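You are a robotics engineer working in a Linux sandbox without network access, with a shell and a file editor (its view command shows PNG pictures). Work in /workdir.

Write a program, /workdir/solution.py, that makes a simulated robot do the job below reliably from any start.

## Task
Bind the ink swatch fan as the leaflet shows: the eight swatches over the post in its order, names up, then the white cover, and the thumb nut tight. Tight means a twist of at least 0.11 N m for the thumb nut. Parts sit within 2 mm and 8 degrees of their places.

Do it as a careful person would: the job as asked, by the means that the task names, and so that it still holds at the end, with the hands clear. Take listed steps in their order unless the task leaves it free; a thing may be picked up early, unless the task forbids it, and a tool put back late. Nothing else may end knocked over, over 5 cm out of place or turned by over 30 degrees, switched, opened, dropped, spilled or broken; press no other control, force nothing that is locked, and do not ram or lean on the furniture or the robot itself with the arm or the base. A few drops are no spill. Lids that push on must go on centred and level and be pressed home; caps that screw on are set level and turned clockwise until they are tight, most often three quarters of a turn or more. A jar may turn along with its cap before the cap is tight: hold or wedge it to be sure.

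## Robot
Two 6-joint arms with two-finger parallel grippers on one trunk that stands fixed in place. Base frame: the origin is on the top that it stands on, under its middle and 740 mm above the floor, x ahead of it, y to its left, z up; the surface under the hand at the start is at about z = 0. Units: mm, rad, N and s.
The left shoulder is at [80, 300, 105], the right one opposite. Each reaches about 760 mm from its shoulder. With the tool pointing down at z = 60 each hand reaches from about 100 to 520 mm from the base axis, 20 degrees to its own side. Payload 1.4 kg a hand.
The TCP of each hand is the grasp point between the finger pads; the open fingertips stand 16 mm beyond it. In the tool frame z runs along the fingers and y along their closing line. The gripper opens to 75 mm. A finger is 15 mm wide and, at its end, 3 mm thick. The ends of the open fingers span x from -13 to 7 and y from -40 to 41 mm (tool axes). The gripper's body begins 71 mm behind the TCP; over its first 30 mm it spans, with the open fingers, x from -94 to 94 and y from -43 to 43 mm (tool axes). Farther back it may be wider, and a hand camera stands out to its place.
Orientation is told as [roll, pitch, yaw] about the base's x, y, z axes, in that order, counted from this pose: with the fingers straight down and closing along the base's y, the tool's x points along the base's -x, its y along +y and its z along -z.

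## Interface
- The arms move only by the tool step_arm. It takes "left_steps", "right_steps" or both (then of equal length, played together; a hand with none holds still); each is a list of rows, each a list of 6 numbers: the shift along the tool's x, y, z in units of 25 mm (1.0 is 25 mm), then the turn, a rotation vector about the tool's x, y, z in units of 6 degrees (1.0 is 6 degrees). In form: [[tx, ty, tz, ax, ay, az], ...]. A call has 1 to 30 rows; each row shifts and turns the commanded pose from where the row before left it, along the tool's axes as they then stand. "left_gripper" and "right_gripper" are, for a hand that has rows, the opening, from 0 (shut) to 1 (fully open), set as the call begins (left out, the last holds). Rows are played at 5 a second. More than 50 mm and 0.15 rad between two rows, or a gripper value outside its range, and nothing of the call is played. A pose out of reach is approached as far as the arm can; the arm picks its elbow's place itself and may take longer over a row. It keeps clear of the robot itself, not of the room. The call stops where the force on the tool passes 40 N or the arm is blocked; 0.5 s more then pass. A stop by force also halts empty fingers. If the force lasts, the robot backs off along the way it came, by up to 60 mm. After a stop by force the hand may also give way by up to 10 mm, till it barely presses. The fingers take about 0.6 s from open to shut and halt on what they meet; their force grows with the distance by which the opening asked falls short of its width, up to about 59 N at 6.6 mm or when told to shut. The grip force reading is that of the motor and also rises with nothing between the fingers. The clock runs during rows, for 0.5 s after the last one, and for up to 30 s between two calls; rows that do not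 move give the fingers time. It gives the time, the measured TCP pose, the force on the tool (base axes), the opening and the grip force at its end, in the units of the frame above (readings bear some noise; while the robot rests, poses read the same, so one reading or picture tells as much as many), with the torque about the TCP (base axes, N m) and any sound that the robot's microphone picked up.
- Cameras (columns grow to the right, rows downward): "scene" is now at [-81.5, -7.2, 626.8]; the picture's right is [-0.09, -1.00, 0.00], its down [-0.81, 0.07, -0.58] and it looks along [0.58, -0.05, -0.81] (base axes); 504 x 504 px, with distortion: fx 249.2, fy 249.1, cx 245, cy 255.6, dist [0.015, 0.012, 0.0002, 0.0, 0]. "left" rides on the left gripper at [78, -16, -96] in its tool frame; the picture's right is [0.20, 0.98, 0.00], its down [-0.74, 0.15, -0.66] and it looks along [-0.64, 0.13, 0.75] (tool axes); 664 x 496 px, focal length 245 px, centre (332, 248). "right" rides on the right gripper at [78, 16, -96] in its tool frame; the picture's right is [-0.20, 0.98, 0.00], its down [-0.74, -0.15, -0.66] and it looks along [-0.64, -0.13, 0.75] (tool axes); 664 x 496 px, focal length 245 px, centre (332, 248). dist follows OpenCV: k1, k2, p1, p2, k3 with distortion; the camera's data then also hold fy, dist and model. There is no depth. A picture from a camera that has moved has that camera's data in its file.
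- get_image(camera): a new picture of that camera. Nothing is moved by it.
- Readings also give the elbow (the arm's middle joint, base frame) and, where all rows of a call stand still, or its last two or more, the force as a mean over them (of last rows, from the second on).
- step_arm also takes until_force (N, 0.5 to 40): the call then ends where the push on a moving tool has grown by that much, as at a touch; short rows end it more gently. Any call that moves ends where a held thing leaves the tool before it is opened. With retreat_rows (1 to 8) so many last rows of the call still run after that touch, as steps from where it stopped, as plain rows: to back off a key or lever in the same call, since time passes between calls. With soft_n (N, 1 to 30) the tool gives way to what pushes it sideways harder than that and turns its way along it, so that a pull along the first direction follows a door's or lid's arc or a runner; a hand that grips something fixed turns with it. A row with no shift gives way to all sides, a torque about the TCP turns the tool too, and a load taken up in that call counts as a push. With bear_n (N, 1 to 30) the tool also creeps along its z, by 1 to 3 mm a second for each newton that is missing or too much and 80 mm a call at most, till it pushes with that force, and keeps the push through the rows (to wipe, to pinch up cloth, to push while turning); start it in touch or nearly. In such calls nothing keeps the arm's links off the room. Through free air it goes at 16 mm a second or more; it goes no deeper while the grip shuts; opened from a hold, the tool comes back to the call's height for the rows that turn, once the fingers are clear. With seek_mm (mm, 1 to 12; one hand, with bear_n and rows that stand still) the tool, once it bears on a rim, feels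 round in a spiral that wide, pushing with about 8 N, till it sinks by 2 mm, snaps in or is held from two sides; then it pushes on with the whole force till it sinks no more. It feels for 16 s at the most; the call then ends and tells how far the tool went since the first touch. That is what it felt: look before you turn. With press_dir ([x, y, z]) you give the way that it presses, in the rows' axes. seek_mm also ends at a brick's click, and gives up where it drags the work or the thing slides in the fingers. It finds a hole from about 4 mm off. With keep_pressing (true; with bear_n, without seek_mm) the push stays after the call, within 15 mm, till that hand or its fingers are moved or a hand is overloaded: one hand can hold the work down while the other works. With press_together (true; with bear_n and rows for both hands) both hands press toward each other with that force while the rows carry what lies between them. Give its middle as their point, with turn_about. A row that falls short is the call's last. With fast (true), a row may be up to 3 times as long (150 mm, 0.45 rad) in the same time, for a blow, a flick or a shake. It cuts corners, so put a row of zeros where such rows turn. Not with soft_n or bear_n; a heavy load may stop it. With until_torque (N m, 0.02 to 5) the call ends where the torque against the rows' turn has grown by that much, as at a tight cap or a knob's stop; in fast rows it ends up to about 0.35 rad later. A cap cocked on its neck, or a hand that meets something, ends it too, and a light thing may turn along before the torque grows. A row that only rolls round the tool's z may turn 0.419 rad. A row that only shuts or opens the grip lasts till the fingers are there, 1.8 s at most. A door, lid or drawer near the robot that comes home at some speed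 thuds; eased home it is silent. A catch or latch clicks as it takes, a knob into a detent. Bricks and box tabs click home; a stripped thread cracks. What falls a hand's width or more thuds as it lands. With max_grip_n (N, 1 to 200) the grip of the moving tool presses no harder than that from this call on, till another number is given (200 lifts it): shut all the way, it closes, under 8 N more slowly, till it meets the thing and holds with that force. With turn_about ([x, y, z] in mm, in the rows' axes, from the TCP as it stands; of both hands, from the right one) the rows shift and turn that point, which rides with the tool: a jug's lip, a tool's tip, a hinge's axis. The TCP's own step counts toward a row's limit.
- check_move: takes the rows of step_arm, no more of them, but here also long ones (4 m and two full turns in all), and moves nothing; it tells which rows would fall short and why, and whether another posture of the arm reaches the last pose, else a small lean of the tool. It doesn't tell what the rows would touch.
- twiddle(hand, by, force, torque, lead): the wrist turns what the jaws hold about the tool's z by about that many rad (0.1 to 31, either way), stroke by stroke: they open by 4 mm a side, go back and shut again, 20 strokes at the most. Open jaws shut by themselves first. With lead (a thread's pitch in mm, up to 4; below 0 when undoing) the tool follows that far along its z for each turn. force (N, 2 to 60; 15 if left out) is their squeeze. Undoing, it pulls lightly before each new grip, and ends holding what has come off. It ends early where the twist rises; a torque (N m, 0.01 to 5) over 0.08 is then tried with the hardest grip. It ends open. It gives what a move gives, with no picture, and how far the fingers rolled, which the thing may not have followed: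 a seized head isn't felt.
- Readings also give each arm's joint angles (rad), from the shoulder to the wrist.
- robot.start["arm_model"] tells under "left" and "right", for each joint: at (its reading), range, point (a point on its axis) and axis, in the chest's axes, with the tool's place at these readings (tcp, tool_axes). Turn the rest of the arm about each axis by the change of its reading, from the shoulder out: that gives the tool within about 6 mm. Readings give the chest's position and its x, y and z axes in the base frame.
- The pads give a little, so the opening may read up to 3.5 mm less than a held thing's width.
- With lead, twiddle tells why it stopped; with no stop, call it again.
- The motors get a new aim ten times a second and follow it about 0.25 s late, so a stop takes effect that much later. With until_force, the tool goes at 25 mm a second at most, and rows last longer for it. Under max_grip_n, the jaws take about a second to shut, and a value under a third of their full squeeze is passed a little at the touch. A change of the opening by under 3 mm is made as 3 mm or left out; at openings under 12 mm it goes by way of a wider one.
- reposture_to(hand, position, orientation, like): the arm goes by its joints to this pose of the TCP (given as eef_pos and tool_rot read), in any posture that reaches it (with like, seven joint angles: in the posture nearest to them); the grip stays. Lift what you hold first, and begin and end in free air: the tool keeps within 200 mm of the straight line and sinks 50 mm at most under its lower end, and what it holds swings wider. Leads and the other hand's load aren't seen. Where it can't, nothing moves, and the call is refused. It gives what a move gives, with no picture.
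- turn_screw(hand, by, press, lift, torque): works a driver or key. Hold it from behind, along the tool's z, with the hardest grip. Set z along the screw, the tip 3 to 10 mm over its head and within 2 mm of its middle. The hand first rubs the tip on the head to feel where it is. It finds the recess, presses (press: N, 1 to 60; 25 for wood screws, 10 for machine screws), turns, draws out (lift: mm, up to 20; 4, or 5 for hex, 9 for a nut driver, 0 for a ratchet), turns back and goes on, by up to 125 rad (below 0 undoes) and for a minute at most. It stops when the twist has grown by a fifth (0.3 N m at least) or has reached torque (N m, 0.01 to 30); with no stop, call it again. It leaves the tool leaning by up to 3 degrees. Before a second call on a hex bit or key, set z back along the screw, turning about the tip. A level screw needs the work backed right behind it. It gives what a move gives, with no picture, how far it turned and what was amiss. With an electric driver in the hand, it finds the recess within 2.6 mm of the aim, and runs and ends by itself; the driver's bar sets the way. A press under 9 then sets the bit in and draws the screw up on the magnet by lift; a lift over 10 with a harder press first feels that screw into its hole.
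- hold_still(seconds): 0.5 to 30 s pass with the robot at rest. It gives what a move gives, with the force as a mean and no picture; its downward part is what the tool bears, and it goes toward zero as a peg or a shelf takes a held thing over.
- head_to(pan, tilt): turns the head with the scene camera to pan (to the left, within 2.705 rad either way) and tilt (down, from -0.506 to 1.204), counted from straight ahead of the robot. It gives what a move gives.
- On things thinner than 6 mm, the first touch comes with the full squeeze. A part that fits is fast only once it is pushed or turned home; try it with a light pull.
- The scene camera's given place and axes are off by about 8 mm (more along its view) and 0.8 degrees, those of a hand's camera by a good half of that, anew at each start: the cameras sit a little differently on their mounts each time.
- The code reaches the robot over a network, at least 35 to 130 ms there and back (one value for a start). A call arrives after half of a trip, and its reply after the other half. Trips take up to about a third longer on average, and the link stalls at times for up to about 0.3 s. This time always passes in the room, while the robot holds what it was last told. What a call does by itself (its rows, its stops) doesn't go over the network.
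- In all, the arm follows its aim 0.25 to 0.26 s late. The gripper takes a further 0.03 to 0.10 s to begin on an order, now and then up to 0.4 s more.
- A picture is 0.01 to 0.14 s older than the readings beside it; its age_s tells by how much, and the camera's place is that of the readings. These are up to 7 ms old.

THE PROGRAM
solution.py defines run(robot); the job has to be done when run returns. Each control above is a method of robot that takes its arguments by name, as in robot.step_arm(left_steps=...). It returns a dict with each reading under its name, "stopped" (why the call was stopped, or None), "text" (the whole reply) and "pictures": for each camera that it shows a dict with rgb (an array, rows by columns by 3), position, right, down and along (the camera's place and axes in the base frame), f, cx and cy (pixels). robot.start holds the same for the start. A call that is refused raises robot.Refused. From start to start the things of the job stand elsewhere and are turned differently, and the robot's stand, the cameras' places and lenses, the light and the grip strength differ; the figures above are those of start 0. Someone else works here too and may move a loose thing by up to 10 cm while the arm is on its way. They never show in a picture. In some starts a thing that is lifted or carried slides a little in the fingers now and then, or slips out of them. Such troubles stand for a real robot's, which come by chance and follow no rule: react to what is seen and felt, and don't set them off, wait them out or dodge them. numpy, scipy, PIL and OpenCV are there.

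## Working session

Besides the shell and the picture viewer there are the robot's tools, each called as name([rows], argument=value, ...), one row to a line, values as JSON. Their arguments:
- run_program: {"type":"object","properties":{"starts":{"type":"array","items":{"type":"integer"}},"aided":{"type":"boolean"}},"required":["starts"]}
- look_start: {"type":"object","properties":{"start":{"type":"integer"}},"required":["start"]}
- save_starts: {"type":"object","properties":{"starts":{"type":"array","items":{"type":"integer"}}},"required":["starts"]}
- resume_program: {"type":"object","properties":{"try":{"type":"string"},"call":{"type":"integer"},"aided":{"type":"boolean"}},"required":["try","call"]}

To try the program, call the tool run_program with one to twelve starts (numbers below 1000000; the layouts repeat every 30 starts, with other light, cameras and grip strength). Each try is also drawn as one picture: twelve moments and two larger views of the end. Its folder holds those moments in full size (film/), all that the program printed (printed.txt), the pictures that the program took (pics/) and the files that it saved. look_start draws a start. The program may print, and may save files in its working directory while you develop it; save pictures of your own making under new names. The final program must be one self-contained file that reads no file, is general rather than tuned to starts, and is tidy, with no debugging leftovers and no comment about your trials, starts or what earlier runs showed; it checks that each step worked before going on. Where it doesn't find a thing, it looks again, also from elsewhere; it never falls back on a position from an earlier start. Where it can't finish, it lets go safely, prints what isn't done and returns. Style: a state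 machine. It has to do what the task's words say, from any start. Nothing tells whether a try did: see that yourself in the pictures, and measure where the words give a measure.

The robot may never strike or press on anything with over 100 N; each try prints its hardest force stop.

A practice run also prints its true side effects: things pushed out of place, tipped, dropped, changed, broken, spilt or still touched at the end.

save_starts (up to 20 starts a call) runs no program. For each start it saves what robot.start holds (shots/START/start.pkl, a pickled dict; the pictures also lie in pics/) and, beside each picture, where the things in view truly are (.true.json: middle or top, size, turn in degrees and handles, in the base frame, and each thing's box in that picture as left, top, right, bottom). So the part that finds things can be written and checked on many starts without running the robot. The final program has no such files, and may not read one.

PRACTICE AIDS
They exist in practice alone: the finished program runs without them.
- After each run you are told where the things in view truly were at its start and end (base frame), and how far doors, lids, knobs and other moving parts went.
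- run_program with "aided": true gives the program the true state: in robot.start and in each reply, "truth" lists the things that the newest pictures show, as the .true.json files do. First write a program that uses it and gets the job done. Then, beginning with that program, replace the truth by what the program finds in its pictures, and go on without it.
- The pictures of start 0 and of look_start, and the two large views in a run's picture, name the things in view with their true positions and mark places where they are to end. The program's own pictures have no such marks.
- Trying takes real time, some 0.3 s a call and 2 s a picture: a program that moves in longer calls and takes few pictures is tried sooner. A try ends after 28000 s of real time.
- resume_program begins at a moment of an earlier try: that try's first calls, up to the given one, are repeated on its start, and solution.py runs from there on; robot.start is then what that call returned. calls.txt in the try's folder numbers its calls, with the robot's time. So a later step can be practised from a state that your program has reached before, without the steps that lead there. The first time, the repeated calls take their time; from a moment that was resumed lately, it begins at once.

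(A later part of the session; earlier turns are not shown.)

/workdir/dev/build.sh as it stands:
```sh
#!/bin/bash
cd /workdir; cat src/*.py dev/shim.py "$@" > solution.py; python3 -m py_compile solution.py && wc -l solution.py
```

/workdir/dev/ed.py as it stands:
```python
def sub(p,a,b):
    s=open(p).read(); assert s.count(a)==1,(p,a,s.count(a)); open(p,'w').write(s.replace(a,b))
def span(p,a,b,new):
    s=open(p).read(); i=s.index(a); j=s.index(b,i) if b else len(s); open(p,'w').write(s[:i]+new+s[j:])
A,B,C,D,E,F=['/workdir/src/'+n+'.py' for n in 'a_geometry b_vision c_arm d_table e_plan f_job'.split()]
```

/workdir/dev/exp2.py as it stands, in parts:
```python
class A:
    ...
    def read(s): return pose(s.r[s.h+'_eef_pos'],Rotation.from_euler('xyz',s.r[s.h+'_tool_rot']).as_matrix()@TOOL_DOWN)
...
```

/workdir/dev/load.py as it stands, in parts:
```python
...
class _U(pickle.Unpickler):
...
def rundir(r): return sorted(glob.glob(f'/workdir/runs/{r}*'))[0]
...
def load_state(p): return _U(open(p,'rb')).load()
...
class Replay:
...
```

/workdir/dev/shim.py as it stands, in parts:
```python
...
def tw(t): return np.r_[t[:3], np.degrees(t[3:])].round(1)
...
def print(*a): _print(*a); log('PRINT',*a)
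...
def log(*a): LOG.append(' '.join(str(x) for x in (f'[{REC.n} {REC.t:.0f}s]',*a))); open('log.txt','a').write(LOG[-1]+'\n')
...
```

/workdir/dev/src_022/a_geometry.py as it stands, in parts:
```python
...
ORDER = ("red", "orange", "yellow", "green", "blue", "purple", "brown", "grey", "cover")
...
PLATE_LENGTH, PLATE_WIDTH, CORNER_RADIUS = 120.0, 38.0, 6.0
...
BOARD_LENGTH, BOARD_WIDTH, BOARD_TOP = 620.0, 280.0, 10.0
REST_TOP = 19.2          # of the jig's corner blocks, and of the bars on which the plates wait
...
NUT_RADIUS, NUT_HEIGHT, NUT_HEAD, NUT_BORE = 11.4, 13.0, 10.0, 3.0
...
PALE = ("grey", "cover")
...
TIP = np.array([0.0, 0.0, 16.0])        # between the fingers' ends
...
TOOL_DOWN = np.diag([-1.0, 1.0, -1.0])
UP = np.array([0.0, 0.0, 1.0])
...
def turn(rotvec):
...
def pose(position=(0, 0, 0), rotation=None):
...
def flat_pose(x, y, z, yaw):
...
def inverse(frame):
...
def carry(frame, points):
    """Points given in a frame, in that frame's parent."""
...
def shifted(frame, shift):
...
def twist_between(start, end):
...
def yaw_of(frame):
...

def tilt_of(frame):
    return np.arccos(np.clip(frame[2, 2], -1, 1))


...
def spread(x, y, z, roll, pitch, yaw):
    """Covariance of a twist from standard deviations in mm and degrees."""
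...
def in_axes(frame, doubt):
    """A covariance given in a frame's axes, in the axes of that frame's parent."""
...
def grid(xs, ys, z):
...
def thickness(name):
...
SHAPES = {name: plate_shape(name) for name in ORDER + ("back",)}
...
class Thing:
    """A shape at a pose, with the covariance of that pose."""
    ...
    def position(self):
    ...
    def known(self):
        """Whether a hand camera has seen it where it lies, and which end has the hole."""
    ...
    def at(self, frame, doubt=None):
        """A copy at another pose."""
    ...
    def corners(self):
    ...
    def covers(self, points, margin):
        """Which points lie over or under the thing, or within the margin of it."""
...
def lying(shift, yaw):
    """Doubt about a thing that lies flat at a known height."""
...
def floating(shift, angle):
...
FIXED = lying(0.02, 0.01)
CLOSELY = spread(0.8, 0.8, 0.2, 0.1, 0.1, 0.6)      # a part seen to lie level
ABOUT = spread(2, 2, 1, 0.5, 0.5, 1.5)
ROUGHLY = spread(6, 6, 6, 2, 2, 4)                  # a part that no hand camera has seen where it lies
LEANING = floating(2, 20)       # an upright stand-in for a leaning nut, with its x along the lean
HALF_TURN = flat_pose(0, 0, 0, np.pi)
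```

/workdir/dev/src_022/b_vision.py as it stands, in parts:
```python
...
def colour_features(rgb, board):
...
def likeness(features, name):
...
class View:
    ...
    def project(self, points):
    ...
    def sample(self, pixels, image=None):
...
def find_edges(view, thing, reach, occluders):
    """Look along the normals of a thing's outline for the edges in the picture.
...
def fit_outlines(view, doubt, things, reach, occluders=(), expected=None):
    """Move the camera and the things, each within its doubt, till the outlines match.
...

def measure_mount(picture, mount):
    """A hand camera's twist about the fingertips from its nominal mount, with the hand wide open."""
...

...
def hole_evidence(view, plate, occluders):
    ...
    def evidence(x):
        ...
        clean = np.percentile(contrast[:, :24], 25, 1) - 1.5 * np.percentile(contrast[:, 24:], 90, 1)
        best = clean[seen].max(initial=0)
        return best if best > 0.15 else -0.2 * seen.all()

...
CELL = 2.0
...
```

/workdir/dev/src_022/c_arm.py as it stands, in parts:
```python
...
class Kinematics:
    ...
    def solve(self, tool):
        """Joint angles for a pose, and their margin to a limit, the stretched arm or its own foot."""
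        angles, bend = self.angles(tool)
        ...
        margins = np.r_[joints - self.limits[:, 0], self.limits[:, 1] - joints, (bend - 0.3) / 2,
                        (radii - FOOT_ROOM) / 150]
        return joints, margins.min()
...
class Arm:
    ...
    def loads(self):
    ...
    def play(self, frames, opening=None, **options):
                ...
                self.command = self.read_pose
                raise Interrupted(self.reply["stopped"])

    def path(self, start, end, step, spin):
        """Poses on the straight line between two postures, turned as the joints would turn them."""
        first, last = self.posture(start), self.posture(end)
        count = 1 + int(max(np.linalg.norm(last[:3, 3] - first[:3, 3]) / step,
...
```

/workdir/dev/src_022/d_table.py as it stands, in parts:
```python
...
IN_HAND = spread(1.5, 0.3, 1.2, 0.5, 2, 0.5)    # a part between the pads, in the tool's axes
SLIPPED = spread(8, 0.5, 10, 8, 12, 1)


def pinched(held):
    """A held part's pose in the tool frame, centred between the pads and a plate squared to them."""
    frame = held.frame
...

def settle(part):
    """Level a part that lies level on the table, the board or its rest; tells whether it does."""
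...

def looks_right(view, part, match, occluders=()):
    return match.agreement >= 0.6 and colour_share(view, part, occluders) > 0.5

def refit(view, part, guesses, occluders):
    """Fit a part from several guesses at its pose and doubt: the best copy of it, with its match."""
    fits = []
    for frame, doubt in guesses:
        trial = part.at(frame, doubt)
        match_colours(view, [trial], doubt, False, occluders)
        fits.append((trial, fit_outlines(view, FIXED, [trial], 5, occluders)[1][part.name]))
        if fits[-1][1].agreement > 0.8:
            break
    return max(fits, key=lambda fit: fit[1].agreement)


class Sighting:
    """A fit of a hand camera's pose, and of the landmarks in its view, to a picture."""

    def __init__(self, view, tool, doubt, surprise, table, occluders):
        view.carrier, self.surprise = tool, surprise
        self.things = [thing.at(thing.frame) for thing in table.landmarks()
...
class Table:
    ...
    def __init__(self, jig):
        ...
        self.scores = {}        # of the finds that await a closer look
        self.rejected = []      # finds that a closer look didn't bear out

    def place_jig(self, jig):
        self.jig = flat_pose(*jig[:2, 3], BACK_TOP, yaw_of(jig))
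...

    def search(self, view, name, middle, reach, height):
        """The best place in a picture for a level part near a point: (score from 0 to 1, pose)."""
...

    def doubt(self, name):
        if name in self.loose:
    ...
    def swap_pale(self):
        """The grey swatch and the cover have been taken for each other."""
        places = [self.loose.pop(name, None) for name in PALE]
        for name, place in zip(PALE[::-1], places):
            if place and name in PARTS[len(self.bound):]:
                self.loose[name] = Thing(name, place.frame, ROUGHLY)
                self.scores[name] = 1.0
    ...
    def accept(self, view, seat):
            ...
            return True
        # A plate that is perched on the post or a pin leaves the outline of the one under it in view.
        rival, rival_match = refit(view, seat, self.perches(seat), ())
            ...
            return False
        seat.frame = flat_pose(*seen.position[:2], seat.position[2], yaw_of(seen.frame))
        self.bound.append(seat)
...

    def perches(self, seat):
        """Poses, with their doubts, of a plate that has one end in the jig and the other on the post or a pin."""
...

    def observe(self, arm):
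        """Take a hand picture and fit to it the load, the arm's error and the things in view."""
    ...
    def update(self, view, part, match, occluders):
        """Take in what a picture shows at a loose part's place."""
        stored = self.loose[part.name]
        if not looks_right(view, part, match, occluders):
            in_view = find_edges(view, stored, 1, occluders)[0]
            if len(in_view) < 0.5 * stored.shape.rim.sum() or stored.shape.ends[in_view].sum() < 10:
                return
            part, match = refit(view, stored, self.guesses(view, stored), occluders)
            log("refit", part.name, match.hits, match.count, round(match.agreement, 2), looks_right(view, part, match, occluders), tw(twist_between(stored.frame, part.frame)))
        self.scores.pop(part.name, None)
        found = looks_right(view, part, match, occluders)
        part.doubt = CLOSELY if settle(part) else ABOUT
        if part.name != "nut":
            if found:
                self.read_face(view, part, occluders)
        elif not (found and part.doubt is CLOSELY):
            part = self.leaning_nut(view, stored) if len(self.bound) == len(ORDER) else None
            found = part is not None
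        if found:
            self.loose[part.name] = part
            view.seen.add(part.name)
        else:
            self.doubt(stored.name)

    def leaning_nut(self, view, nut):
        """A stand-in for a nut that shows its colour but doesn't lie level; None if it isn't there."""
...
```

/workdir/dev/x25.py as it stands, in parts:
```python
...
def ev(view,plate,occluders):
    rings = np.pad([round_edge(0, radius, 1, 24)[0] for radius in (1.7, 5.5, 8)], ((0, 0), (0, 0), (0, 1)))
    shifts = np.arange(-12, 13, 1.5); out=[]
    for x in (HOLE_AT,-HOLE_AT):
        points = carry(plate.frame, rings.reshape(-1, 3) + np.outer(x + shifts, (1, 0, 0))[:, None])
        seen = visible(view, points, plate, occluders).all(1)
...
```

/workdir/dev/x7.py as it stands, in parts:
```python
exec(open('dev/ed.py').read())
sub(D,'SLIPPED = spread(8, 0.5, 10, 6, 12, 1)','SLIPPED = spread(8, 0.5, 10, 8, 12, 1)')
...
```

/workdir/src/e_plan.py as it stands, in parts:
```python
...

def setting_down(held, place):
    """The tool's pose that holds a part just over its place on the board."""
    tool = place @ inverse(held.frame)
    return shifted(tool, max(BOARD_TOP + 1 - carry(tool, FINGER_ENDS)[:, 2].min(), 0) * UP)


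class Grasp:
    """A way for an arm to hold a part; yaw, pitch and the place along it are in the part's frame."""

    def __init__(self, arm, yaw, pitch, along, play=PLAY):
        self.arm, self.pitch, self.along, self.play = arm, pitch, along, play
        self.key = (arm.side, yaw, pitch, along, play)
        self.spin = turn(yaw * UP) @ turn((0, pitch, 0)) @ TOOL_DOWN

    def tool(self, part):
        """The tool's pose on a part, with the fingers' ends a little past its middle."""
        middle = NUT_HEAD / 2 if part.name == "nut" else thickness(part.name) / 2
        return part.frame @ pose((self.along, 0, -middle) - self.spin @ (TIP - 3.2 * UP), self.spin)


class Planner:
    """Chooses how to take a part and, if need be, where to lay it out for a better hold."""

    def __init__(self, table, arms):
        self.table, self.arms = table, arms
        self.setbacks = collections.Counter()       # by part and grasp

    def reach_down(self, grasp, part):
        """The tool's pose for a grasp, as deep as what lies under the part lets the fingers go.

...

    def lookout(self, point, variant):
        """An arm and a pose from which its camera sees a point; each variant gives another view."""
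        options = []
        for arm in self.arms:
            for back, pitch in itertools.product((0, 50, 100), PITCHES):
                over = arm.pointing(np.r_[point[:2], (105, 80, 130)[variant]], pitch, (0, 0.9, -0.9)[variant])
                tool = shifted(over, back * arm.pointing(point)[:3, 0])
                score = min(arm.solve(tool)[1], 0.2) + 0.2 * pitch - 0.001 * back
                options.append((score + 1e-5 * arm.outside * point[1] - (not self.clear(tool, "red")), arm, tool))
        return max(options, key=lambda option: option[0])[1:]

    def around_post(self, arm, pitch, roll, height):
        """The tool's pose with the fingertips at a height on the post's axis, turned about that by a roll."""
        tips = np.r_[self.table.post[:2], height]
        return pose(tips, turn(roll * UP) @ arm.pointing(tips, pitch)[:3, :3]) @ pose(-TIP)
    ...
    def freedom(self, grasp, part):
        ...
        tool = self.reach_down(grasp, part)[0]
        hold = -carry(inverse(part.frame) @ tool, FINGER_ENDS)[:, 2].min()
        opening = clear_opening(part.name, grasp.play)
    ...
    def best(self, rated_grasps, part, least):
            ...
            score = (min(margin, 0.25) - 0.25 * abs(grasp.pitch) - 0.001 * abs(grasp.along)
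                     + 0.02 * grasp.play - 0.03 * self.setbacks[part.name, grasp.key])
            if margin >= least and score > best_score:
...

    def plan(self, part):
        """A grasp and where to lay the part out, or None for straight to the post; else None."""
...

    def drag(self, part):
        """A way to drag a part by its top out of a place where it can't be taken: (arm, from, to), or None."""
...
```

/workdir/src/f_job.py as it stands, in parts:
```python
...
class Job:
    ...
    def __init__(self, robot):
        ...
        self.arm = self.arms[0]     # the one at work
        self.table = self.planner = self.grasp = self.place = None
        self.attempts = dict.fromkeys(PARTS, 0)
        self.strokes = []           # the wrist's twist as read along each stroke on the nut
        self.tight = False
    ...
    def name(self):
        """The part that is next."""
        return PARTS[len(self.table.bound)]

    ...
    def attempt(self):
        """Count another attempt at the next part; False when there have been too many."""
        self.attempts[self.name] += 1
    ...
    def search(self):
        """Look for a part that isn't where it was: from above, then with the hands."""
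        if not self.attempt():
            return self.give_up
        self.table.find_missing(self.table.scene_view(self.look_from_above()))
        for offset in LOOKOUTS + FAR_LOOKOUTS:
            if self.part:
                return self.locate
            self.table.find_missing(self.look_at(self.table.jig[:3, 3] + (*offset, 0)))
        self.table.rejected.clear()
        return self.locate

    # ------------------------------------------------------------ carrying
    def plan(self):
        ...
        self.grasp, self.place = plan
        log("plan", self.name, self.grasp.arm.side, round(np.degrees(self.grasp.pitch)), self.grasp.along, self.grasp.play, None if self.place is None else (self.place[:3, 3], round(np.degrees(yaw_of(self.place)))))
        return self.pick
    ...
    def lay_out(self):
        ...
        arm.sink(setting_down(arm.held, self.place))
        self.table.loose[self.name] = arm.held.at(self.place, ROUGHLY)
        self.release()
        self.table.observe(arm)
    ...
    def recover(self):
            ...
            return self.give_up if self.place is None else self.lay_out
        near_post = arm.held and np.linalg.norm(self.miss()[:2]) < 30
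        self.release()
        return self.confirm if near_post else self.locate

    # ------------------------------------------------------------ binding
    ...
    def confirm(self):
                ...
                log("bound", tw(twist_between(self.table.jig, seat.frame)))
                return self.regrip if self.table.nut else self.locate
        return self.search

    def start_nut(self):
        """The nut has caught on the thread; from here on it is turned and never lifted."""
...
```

```bash
cd /workdir && cat > dev/ed1.py <<'E'
exec(open('dev/ed.py').read())
# ---- arm: shortfalls, trunk
sub(C,'''                raise Interrupted(self.reply["stopped"])
''','''                raise Interrupted(self.reply["stopped"])
            if "out of reach" in self.reply["text"]:
                self.command = self.posture(self.joints + self.lag)
                raise Interrupted(f"the {self.side} hand fell short of its pose")
''')
sub(C,'''"""Joint angles for a pose, and their margin to a limit, the stretched arm or its own foot."""''','''"""Joint angles for a pose, and their margin to a limit, the stretched arm, its foot or the trunk."""''')
sub(C,'''                        (radii - FOOT_ROOM) / 150]''','''                        (radii - FOOT_ROOM) / 150, (tool[0, 3] - self.points[0, 0]) / 150]''')
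# ---- vision
sub(B,'''    shifts = np.arange(-12, 13, 1.5)
''','''    shifts = np.arange(-12, 13, 1.5)
    faintness = 4.0 if plate.name == "grey" else 1.0    # the board hardly shows through that one's hole
''')
sub(B,'''        best = clean[seen].max(initial=0)
        return best if best > 0.15 else -0.2 * seen.all()''','''        best = faintness * clean[seen].max(initial=0)
        return best if best > 0.15 else -0.2 * seen.all() / faintness''')
sub(B,'''def measure_mount(''','''def rate_poses(view, part, frames):
    """For many poses of a part, how well its outline encloses its colour and lies on edges."""
    rim = np.flatnonzero(part.shape.rim)[::3]
    features = cv2.GaussianBlur(colour_features(view.rgb, view.board_colour), (0, 0), 1.5)

    def probe(outwards):
        points = part.shape.points[rim] + outwards * part.shape.normals[rim]
        pixels = view.project(points @ frames[:, :3, :3].transpose(0, 2, 1) + frames[:, None, :3, 3])
        found, clear = view.sample(pixels, features), view.sample(pixels, view.clear)
        return found, clear, clear * likeness(found, part.name)

    (inner, _, inside), (outer, clear, outside) = probe(-5), probe(5)
    contrast = clear * np.minimum(np.linalg.norm(inner - outer, axis=2) / 0.2, 1)
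    return (inside * (1 + contrast) - 0.8 * outside).mean(1)


def measure_mount(''')
# ---- table
sub(D,'''SLIPPED = spread(8, 0.5, 10, 8, 12, 1)
''','''SLIPPED = spread(8, 0.5, 10, 8, 12, 1)
TILTED = spread(4, 4, 4, 10, 5, 4)              # a plate that rests on something, in its own axes
FOOTPRINT = grid(np.linspace(-0.48, 0.48, 13), np.linspace(-0.46, 0.46, 5), 0).reshape(-1, 3)
SLOPES = grid(0.7 * np.arange(-2, 3), 1.4 * np.arange(-2, 3), 0).reshape(-1, 3)
''')
span(D,'def settle(part):','def looks_right(','')
span(D,'def refit(','class Sighting','''def refit(view, part, guesses, occluders):
    """Fit a part from several guesses at its pose and doubt: the best copy and its match, or None."""
    fits = []
    for frame, doubt in guesses:
        trial = part.at(frame, doubt)
        match_colours(view, [trial], doubt, False, occluders)
        match = fit_outlines(view, FIXED, [trial], 5, occluders)[1][part.name]
        the_other = (part.name in PALE and part.hole_known
                     and shows_print(view, trial, occluders) == (part.name == "cover"))
        if looks_right(view, trial, match, occluders) and not the_other:
            fits.append((trial, match))
            if match.agreement > 0.85 and match.count > 0.6 * len(part.shape.points):
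                break
    return max(fits, key=lambda fit: fit[1].hits, default=None)


''')
sub(D,'''        self.rejected = []      # finds that a closer look didn't bear out
''','''        self.rejected = []      # finds that a closer look didn't bear out
        self.last_places = {}   # where each part was last seen or let go of
''')
span(D,'    def search(self, view, name','    def doubt(self, name):','''    def resting(self, name, places, yaw):
        """The poses in which a part comes to rest when it is let down at places, turned by a yaw."""
        size, spin = SHAPES[name].size, turn(yaw * UP)
        foot = FOOTPRINT * size * (0.1 if name == "nut" else 1)
        floor = self.heights((places[:, None] + foot @ spin.T).reshape(-1, 3), name).reshape(len(places), 1, -1)
        slopes = np.zeros((len(places), 1, 3))
        for step in (0.3, 0.1, 0.03):
            trials = slopes + step * SLOPES
            middles = (floor - trials @ foot.T).max(2) + 2 * (trials ** 2).sum(2)
            slopes = np.take_along_axis(trials, middles.argmin(1)[:, None, None], 1)
        tops = (floor - slopes @ foot.T).max((1, 2)) + size[2]
        tilts = turn(np.cross(np.arctan(slopes[:, 0]), UP))
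        return np.array([pose((*place[:2], top), spin @ tilt) for place, top, tilt in zip(places, tops, tilts)])

    def settle(self, part):
        """Level a part that lies level on the table, the board, its bars or the stack; tells whether it does."""
        floors = np.r_[0, BOARD_TOP, REST_TOP, self.heights(part.position[None], part.name)] + part.shape.size[2]
        floor = floors[np.abs(floors - part.position[2]).argmin()]
        lean, gap = (10, 4) if part.name == "nut" else (2.5, 1.5)
        level = tilt_of(part.frame) < np.radians(lean) and abs(floor - part.position[2]) < gap
        if level:
            part.frame = flat_pose(*part.position[:2], floor, yaw_of(part.frame))
        return level

    def find_missing(self, view):
        """Search a picture for the parts that aren't bound and whose places aren't known."""
        for name in sorted(PARTS[len(self.bound):], key=lambda name: name in PALE):
            if name in self.loose and self.loose[name].doubt is not ROUGHLY:
                continue
            middle, reach = self.jig[:2, 3] - (48, 0), (222, 430)
            if name in self.last_places:
                middle, reach = self.last_places[name], (170, 170)
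            height = (BOARD_TOP if name == "nut" else REST_TOP) + SHAPES[name].size[2]
            points = grid(*(np.arange(at - span, at + span, CELL) for at, span in zip(middle, reach)), height)
            taken = ([thing for thing in self.solids() if thing.name != name]
                     + [thing for thing in self.rejected if thing.name == name])
            score, frame = search_plane(view, name, points, taken)
            log("find", name, round(score, 2), frame[:2, 3])
            if score > self.scores.get(name, 0.3):
                self.scores[name] = score
                self.loose[name] = Thing(name, frame, ROUGHLY)

    def guesses(self, view, part):
        """The likeliest poses, with their doubts, at which a part may have come to rest near its place."""
        places = part.position + grid(*[np.arange(-70, 71, 10.0)] * 2, 0).reshape(-1, 3)
        turns = np.radians([0] if part.name == "nut" else np.arange(-45, 46, 7.5))
        frames = np.vstack([self.resting(part.name, places, yaw_of(part.frame) + by) for by in turns])
        scores = rate_poses(view, part, frames)
        ends = frames[:, None, :3, 3] + np.array([[-50], [50]]) * frames[:, None, :3, 0]
        for _ in range(4):
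            best = scores.argmax()
            scores[(np.linalg.norm(ends - ends[best], axis=2) < 15).all(1)] = -np.inf
            if tilt_of(frames[best]) < 0.01:
                yield frames[best], lying(5, 4)
            if part.name != "nut":
                yield frames[best], in_axes(frames[best], TILTED)

    def let_go(self, part):
        """Note that a part has left the fingers at a pose, and so lies about under that."""
        frame, = self.resting(part.name, part.position[None], yaw_of(part.frame))
        self.loose[part.name] = part.at(frame, ROUGHLY)
        self.last_places[part.name] = part.position

''')
sub(D,'''        places = [self.loose.pop(name, None) for name in PALE]
        for name, place in zip(PALE[::-1], places):
''','''        places = [self.loose.pop(name, None) for name in PALE]
        for name, place in zip(PALE[::-1], places):
            self.last_places.pop(name, None)
''')
span(D,'''        # A plate that is perched''','''        seat.frame = flat_pose(*seen''','''        if shows_print(view, seen) != (seat.name != "cover"):
            return False
        # A plate that is perched on the post or a pin leaves the outline of the one under it in view.
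        rival = refit(view, seat, self.guesses(view, seat), ())
        log("rival", rival and (rival[1].hits, round(np.abs(rival[0].corners() - seen.corners()).max(), 1)))
        if rival and rival[1].hits > match.hits and np.abs(rival[0].corners() - seen.corners()).max() > 8:
            return False
''')
span(D,'    def perches(','    def observe(','')
span(D,'        stored = self.loose[part.name]\n','    def leaning_nut(','''        stored = self.loose[part.name]
        if not looks_right(view, part, match, occluders):
            in_view = find_edges(view, stored, 1, () if stored.doubt is ROUGHLY else occluders)[0]
            if len(in_view) < 0.5 * stored.shape.rim.sum() or stored.shape.ends[in_view].sum() < 10:
                return
            part, match = refit(view, stored, self.guesses(view, stored), occluders) or (None, None)
            log("refit", stored.name, part and (match.hits, match.count, tw(twist_between(stored.frame, part.frame))))
        self.scores.pop(stored.name, None)
        if part:
            part.doubt = CLOSELY if self.settle(part) else ABOUT
        if stored.name != "nut":
            if part:
                self.read_face(view, part, occluders)
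        elif not (part and part.doubt is CLOSELY):
            part = self.leaning_nut(view, stored) if len(self.bound) == len(ORDER) else None
        if not part:
            return self.doubt(stored.name)
        self.loose[part.name] = part
        view.seen.add(part.name)
        if part.hole_known:
            self.last_places[part.name] = part.position

''')
# ---- planner
span(E,'class Grasp:','class Planner:','''class Grasp:
    """A way for an arm to hold a part; yaw, pitch and the place along it are in the part's frame.

    A level grasp shuts the fingers on a level line, though the plate's sides lie at different heights.
    """

    def __init__(self, arm, yaw, pitch, along, play=PLAY, level=False):
        self.arm, self.pitch, self.along, self.play, self.level = arm, pitch, along, play, level
        self.key = (arm.side, yaw, pitch, along, play, level)
        self.spin = turn(yaw * UP) @ turn((0, pitch, 0)) @ TOOL_DOWN

    def seen_as(self, part):
        """The frame in which the grasp is made: the part's, or that levelled to its lower side."""
        roll = roll_of(part.frame) * self.level
        return part.frame @ pose(rotation=turn((-roll, 0, 0))) @ pose(-abs(np.sin(roll)) * PLATE_WIDTH / 2 * UP)

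    def tool(self, part):
        """The tool's pose on a part, with the fingers' ends a little past its middle."""
        middle = NUT_HEAD / 2 if part.name == "nut" else thickness(part.name) / 2
        return self.seen_as(part) @ pose((self.along, 0, -middle) - self.spin @ (TIP - 3.2 * UP), self.spin)


''')
sub(A,'''def tilt_of(frame):''','''def roll_of(frame):
    return np.arctan2(frame[2, 1], frame[2, 2])


def tilt_of(frame):''')
sub(E,'hold = -carry(inverse(part.frame) @ tool, FINGER_ENDS)[:, 2].min()','hold = -carry(inverse(grasp.seen_as(part)) @ tool, FINGER_ENDS)[:, 2].min()')
sub(E,'''                     + 0.02 * grasp.play - 0.03 * self.setbacks[part.name, grasp.key])''','''                     + 0.02 * grasp.play - 0.02 * grasp.level - 0.05 * self.setbacks[part.name, grasp.key])''')
span(E,'def setting_down(','class Grasp:','''def setting_down(held, place):
    """The tool's pose that holds a part just over its place on the board, with the fingers' ends level."""
    tool = place @ inverse(pinched(held))
    lowest = min(carry(tool, FINGER_ENDS)[:, 2].min() - 1, carry(tool, held.corners())[:, 2].min())
    return shifted(tool, max(BOARD_TOP - lowest, 0) * UP)


''')
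span(E,'    def lookout(','    def around_post(','''    def lookout(self, point, variant):
        """An arm and a pose from which its camera sees a point; each variant gives another view."""
        jig, options = self.table.jig, []
        limits = np.array([BOARD_LENGTH / 2 + 30, BOARD_WIDTH / 2, 0])
        on_board = np.clip(carry(inverse(jig), point), -limits, limits)
        for share, arm, back, pitch in itertools.product((1, 0.8, 0.6), self.arms, (0, 50, 100), PITCHES):
            point = np.r_[carry(jig, share * on_board)[:2], (105, 80, 130)[variant]]
            tool = shifted(arm.pointing(point, pitch, (0, 0.9, -0.9)[variant]), back * arm.pointing(point)[:3, 0])
            margin = arm.solve(tool)[1]
            score = min(margin, 0.2) + 0.2 * pitch - 0.001 * back + 1e-5 * arm.outside * point[1]
            options.append(((margin > 0.02 and self.clear(tool, "red"), share, score), arm, tool))
        return max(options, key=lambda option: option[0])[1:]

''')
span(E,'    def plan(self, part):','    def drag(','''    def plan(self, part, in_the_way=False):
        """A grasp and where to lay the part out, or None for straight to the post; else None."""
        threading = self.threading_grasps(part.name)
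        yaws = ALL_ROUND if part.name == "nut" and not part.leans else (0, np.pi)
        holds = [0] if part.name == "nut" else (0, -20, 20, -35, 35, -49, 49)
        levels = (False, True) if abs(roll_of(part.frame)) > np.radians(4) else (False,)
        carrying = [Grasp(*choice) for choice in itertools.product(
            self.arms, yaws, CARRYING_PITCHES, holds, (PLAY, TIGHT_PLAY), levels)]
        carrying = [(self.freedom(grasp, part), grasp) for grasp in carrying]
        for least in (0.15, 0.08, 0.03):
            grasp = not (part.leans or in_the_way) and self.best(threading, part, least)
            if grasp:
                return grasp, None
            if any(max([0] + [margin for margin, _ in rated]) < least for rated in (threading, carrying)):
                continue
            for place in self.free_places(part.name):
                laid = part.at(place)
                grasp = self.best(threading, laid, least) and self.best(carrying, laid, least)
                if grasp:
                    return grasp, place
        return None

    def make_room(self, part):
        """The name of a neighbour that keeps a part from being taken, and a plan to move it; or None."""
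        loose = self.table.loose
        outline = carry(part.frame, part.shape.points)
        for other in [thing for thing in loose.values() if thing is not part and thing.covers(outline, 25).any()]:
            del loose[other.name]
            helps = self.plan(part)
            loose[other.name] = other
            plan = helps and self.plan(other, in_the_way=True)
            if plan:
                return other.name, plan
        return None

''')
# ---- job
sub(F,'''        self.table = self.planner = self.grasp = self.place = None
''','''        self.table = self.planner = self.grasp = self.place = None
        self.in_the_way = None      # a part that is being moved to make room for the next one
''')
sub(F,'''        """The part that is next."""
        return PARTS[len(self.table.bound)]''','''        """The part at hand."""
        return self.in_the_way or PARTS[len(self.table.bound)]''')
sub(F,'''        """Count another attempt at the next part;''','''        """Count another attempt at the part at hand;''')
sub(F,'''        self.table.rejected.clear()
''','''        self.table.rejected.clear()
        self.table.last_places.pop(self.name, None)
''')
sub(F,'''        if not self.attempt():
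            return self.give_up
        plan = self.planner.plan(self.part)
        if plan is None:
            return self.drag
''','''        if self.in_the_way:
            self.in_the_way = None
            return self.locate
        if not self.attempt():
            return self.give_up
        plan = self.planner.plan(self.part)
        if plan is None:
            self.in_the_way, plan = self.planner.make_room(self.part) or (None, None)
        if plan is None:
            return self.drag
''')
sub(F,'''self.grasp.along, self.grasp.play, None if''','''self.grasp.along, self.grasp.play, self.grasp.level, None if''')
sub(F,'''        self.table.loose[self.name] = arm.held.at(self.place, ROUGHLY)
''','''        self.table.let_go(arm.held.at(self.place))
''')
sub(F,'''        near_post = arm.held and np.linalg.norm(self.miss()[:2]) < 30
        self.release()
        return self.confirm if near_post else self.locate
''','''        near_post = arm.held and not self.in_the_way and np.linalg.norm(self.miss()[:2]) < 15
        if arm.held and not near_post:
            self.table.let_go(arm.loads[0])
        self.release()
        return self.confirm if near_post else self.locate
''')
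sub(F,'''                return self.regrip if self.table.nut else self.locate
        return self.search
''','''                return self.regrip if self.table.nut else self.locate
        self.table.let_go(seat)
        return self.locate
''')
E
python3 dev/ed1.py && dev/build.sh && cat dev/t_smoke.py | head -30
```

```text
2038 solution.py
# runs the built solution.py against a recorded run till it diverges
import os,sys,tempfile
exec(open('/workdir/dev/t_replay.py').read().split("if __name__")[0])
r=sys.argv[1]
os.chdir(tempfile.mkdtemp())
ns={'__name__':'solution'}
import types
m=types.ModuleType('solution'); sys.modules['solution']=m
exec(open('/workdir/solution.py').read(),m.__dict__)
t=Tape(r,0); t.__dict__['start']=pickle.load(open(rundir(r)+'/log.pkl','rb'))[0]
m.run(t)
print(open('log.txt').read()[-1500:] if os.path.exists('log.txt') else '')
```

```bash
cd /workdir && cat >> dev/load.py <<'E'
Table.last_places=property(lambda s:s.__dict__.setdefault('_lp',{}),lambda s,v:s.__dict__.__setitem__('_lp',v)); Job.in_the_way=None; Grasp.level=False
def drops():
    for f in sorted(glob.glob('/workdir/dev/cases/drops_*.pkl')): yield from pickle.load(open(f,'rb'))
E
cat > dev/x26.py <<'E'
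exec(open('/workdir/dev/load.py').read())
import io
def err(a,b):
    t=Thing('red',a,0); return min(np.abs(t.corners()-t.at(f).corners()).max() for f in (b,b@HALF_TURN))
ok=0
for k,d in enumerate(drops()):
    if k%2!=int(sys.argv[1]) or d['bound']: continue
    out=[]; t0=time.time(); part=None
    for c in d['cases'][:3]:
        n,state,b=c
        table,arm=_U(io.BytesIO(b)).load(); arm.robot=Replay(d['run'],n); table.place_jig(table.jig)
        if part is None: table.let_go(Thing(d['name'],d['drop'],ROUGHLY,1.0))
        else: table.loose[d['name']]=part
        v=table.observe(arm); part=table.loose[d['name']]
        out.append((n,d['name'] in v.seen,'C' if part.doubt is CLOSELY else '',None if d['final'] is None else round(err(part.frame,d['final']))))
    P=Planner(table,[arm])
    if not out[0][1] or not out[-1][1] or out[-1][3] is None or out[-1][3]>3: print(d['run'],d['name'],out,round(np.degrees(tilt_of(part.frame))),round(time.time()-t0,1),flush=True)
    else: ok+=1
print('ok',ok)
E
(python3 dev/x26.py 0 > dev/o1.txt 2>&1 & python3 dev/x26.py 1 > dev/o2.txt 2>&1; wait); cat dev/o1.txt dev/o2.txt | sed 's/_start/s/' | sort
```

```text
021s0 purple [(176, False, '', 146)] 0 0.4
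022s1 green [(188, True, '', 4)] 3 1.4
022s1 nut [(486, True, 'C', 56), (488, True, 'C', 56), (490, True, 'C', 56)] 0 0.9
022s11 yellow [(136, False, '', 36), (138, False, '', 36), (140, False, '', 36)] 29 1.7
022s15 cover [(476, True, '', None), (478, True, '', None), (480, True, '', None)] 7 0.8
022s2 grey [(366, True, '', None), (368, True, '', None), (370, True, '', None)] 3 1.5
022s29 nut [(458, True, '', None)] 0 0.5
022s3 grey [(366, True, '', None), (368, True, '', None), (370, True, '', None)] 8 1.4
022s4 blue [(223, True, '', 7), (225, True, '', 5), (228, True, '', 5)] 11 1.7
022s4 grey [(378, True, '', 5), (380, True, '', 6), (383, True, '', 6)] 16 1.5
022s5 brown [(335, True, '', None), (337, True, '', None), (339, True, '', None)] 9 1.2
022s5 yellow [(120, True, '', 8)] 4 1.2
022s6 cover [(383, True, '', None), (387, True, '', None), (391, True, '', None)] 42 1.2
022s6 orange [(51, True, '', 10), (53, True, '', 9), (55, True, '', 9)] 8 1.4
022s8 cover [(341, True, '', None), (343, True, '', None), (345, True, '', None)] 7 0.7
ok 41
ok 42
```

```bash
cd /workdir && cat > dev/x27.py <<'E'
exec(open('/workdir/dev/load.py').read())
import io
L=[]
def log(*a): L.append(a)
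N=0; rv=[]
for f in sorted(glob.glob('dev/cases/0*.pkl'))[int(sys.argv[1])::2]:
    r=os.path.basename(f)[:-4]
    lines=open(rundir(r)+'/log.txt').read().split('\n')
    bound={int(l[1:].split()[0]) for l in lines if ' bound [' in l}
    for n,state,b in pickle.load(open(f,'rb')):
        if state!='confirm': continue
        table,arm=_U(io.BytesIO(b)).load(); arm.robot=Replay(r,n); table.place_jig(table.jig)
        seat=Planner(table,[arm]).seat(PARTS[len(table.bound)]); L.clear()
        got=table.accept(table.observe(arm),seat); N+=1
        if got!=(n in bound): print(r,n,seat.name,got,[l for l in L if l[0] in('accept','rival')],flush=True)
        a=[l for l in L if l[0]=='accept'][0]; q=[l for l in L if l[0]=='rival']
        if got and q and q[0][1]: rv.append((q[0][1][0]-a[1],q[0][1][1]))
rv=np.array(rv); print(N,len(rv),'near misses',rv[(rv[:,0]>-15)&(rv[:,1]>5)])
E
(python3 dev/x27.py 0 > dev/o1.txt 2>&1 & python3 dev/x27.py 1 > dev/o2.txt 2>&1; wait); cat dev/o1.txt dev/o2.txt | cut -c1-250
```

```text
107 89 near misses [[  8.    5.3]
 [  0.    6.6]
 [ -4.   13.2]
 [ 17.    6. ]
 [ 26.    5.5]
 [ 16.    5.4]
 [ -3.    5.7]
 [-10.   12.5]
 [ -1.    7. ]]
019_start14 31 red False [('accept', 87, 110, np.float64(1.0), True, array([-0.21, -0.41,  0.01]), array([-0.  , -0.  ,  0.52])), ('rival', (90, np.float64(9.1)))]
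021_start16 31 red False [('accept', 84, 110, np.float64(1.0), True, array([ 0.13, -0.52,  0.01]), array([-0.  , -0.  ,  0.08])), ('rival', (88, np.float64(8.9)))]
021_start23 60 orange False [('accept', 59, 110, np.float64(0.6979166666666666), True, array([ 0.34,  1.57, -0.  ]), array([-0.  ,  0.  , -0.34]))]
106 92 near misses [[ 21.    5.2]
 [ 17.    8. ]
 [-14.   19.3]
 [ 16.    7.8]
 [ -7.    7.9]
 [  3.    7.9]]
```

```bash
cd /workdir && cat > dev/ed1.py <<'E'
exec(open('dev/ed.py').read())
sub(D,'rival[1].hits > match.hits and np.abs(rival[0].corners() - seen.corners()).max() > 8:','rival[1].hits > match.hits + 10 and np.abs(rival[0].corners() - seen.corners()).max() > 9:')
sub(D,'part.doubt = CLOSELY if self.settle(part) else ABOUT','part.doubt = CLOSELY if self.settle(part) else ASKEW')
sub(A,'''ABOUT = spread(2, 2, 1, 0.5, 0.5, 1.5)
''','''ASKEW = floating(2, 2)                              # one seen to lie otherwise
ABOUT = spread(2, 2, 1, 0.5, 0.5, 1.5)              # one that the scene camera has seen on its bars
''')
E
python3 dev/ed1.py; cat > dev/x28.py <<'E'
exec(open('/workdir/dev/load.py').read())
import io
def show(p): 
    if p is None: return None
    g,pl=p; return (g.arm.side,round(np.degrees(g.pitch)),g.along,g.play,g.level,None if pl is None else pl[:2,3].round())
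for k,d in enumerate(drops()):
    if k%2!=int(sys.argv[1]) or d['bound']: continue
    part=None
    for c in d['cases'][:3]:
        n,state,b=c
        table,arm=_U(io.BytesIO(b)).load(); arm.robot=Replay(d['run'],n); table.place_jig(table.jig)
        if part is None: table.let_go(Thing(d['name'],d['drop'],ROUGHLY,1.0))
        else: table.loose[d['name']]=part
        v=table.observe(arm); part=table.loose[d['name']]
    if part.doubt is ROUGHLY: continue
    j=load_state(f"{rundir(d['run'])}/s/{d['n']:03d}_recover.pkl"); P=Planner(table,j.arms)
    t0=time.time(); p=P.plan(part); extra=''
    if p is None:
        m=P.make_room(part); extra=('room',m and (m[0],show(m[1])),'drag',bool(P.drag(part)))
    if p is None or p[0].level or p[0].play<10 or tilt_of(part.frame)>0.1: print(d['run'],d['n'],d['name'],'roll',round(np.degrees(roll_of(part.frame))),'tilt',round(np.degrees(tilt_of(part.frame))),show(p),extra,round(time.time()-t0,1),flush=True)
E
(python3 dev/x28.py 0 > dev/o1.txt 2>&1 & python3 dev/x28.py 1 > dev/o2.txt 2>&1; wait); cat dev/o1.txt dev/o2.txt | sed 's/_start/s/;s/array//' | tr -s ' ' | sort
```

```text
021s20 59 orange roll 5 tilt 8 ('left', 0, 40.0, 14.0, False, None) 1.4
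021s22 213 brown roll -8 tilt 21 ('left', 0, 0, 14.0, False, ([298., 4.])) 1.5
022s1 130 yellow roll 12 tilt 13 ('left', -15, -35, 14.0, False, ([197., -34.])) 1.6
022s1 24 red roll -9 tilt 12 ('right', 0, 0, 14.0, False, ([197., -34.])) 2.1
022s1 37 red roll -9 tilt 12 ('right', 0, 0, 14.0, False, ([197., -34.])) 2.0
022s11 181 green roll 20 tilt 20 ('right', 0, 20, 14.0, True, ([ 187., -100.])) 1.4
022s11 196 green roll 20 tilt 20 ('right', 0, 20, 14.0, True, ([ 187., -100.])) 1.4
022s11 211 green roll 19 tilt 19 ('right', 0, 20, 14.0, True, ([ 187., -100.])) 1.5
022s11 61 orange roll -14 tilt 15 ('left', 0, 49, 14.0, True, ([ 187., -100.])) 1.8
022s15 253 purple roll 0 tilt 10 ('left', 0, 40.0, 14.0, False, None) 0.4
022s15 472 cover roll 0 tilt 7 ('left', 0, 40.0, 14.0, False, None) 0.4
022s18 155 green roll 17 tilt 17 None ('room', ('grey', ('right', 29, -49, 14.0, False, ([291., -53.]))), 'drag', True) 3.4
022s18 98 yellow roll -22 tilt 26 ('right', 0, -20, 14.0, False, ([291., -53.])) 1.7
022s2 143 green roll 6 tilt 8 ('left', 0, 0, 14.0, False, ([238., 9.])) 1.8
022s2 197 blue roll -12 tilt 13 ('right', 0, 0, 14.0, True, ([238., 9.])) 1.9
022s2 301 brown roll -25 tilt 25 ('left', 0, 40.0, 14.0, False, None) 1.0
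022s23 138 yellow roll -3 tilt 7 ('left', 0, 40.0, 14.0, False, None) 0.6
022s23 172 green roll -14 tilt 14 None ('room', ('grey', ('left', 0, 35, 14.0, False, ([234., 15.]))), 'drag', False) 3.3
022s23 85 orange roll -2 tilt 7 ('left', 0, 20, 14.0, False, ([224., 15.])) 1.6
022s29 245 blue roll 25 tilt 30 ('right', 0, -49, 14.0, True, ([175., 58.])) 1.4
022s29 344 brown roll -23 tilt 26 ('left', -22, 40.0, 14.0, False, None) 1.0
022s29 83 orange roll 21 tilt 21 None ('room', None, 'drag', True) 2.3
022s3 250 purple roll -15 tilt 15 ('left', 0, -20, 14.0, True, ([248., 47.])) 1.6
022s3 301 brown roll 0 tilt 11 ('left', -8, 40.0, 14.0, False, None) 0.4
022s3 362 grey roll -1 tilt 8 ('left', 0, 40.0, 14.0, False, None) 0.5
022s4 219 blue roll 0 tilt 11 ('left', -15, 40.0, 14.0, False, None) 0.4
022s4 24 red roll 0 tilt 15 ('left', -15, 40.0, 14.0, False, None) 0.5
022s4 374 grey roll -16 tilt 18 ('left', 0, 40.0, 14.0, False, None) 0.8
022s4 479 cover roll -2 tilt 8 ('left', -8, 40.0, 14.0, False, None) 0.4
022s4 70 orange roll 10 tilt 10 ('left', 0, 35, 7.0, True, ([249., 3.])) 1.9
022s5 204 blue roll -12 tilt 12 ('left', 0, 0, 14.0, True, ([196., 56.])) 2.0
022s5 331 brown roll 0 tilt 9 ('left', 0, 40.0, 14.0, False, None) 0.4
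022s6 117 yellow roll 0 tilt 9 ('left', 0, 40.0, 14.0, False, None) 0.5
022s6 221 purple roll 0 tilt 8 ('left', -15, 49, 14.0, False, ([281., -1.])) 1.0
022s6 379 cover roll 38 tilt 38 ('left', 0, 49, 14.0, True, ([281., -1.])) 1.0
022s6 44 orange roll 2 tilt 8 ('left', 0, -49, 14.0, False, ([281., -1.])) 1.1
022s8 337 cover roll -1 tilt 7 ('left', -8, 40.0, 14.0, False, None) 0.4
```

```bash
cd /workdir && sed -i 's/^SEED=1/SEED=2/' dev/e_drop.py && dev/build.sh dev/e_drop.py && rm -rf dev/src_025 && cp -r src dev/src_025 && timeout 500 python3 dev/t_smoke.py 021_start20 | tail -8 | cut -c1-200
```

```text
2061 solution.py
  File "<string>", line 930, in arrive
  File "<string>", line 2052, in patched
  File "<string>", line 887, in play
  File "<string>", line 1982, in f
  File "<string>", line 9, in f
Diverged: 24: step_arm
```

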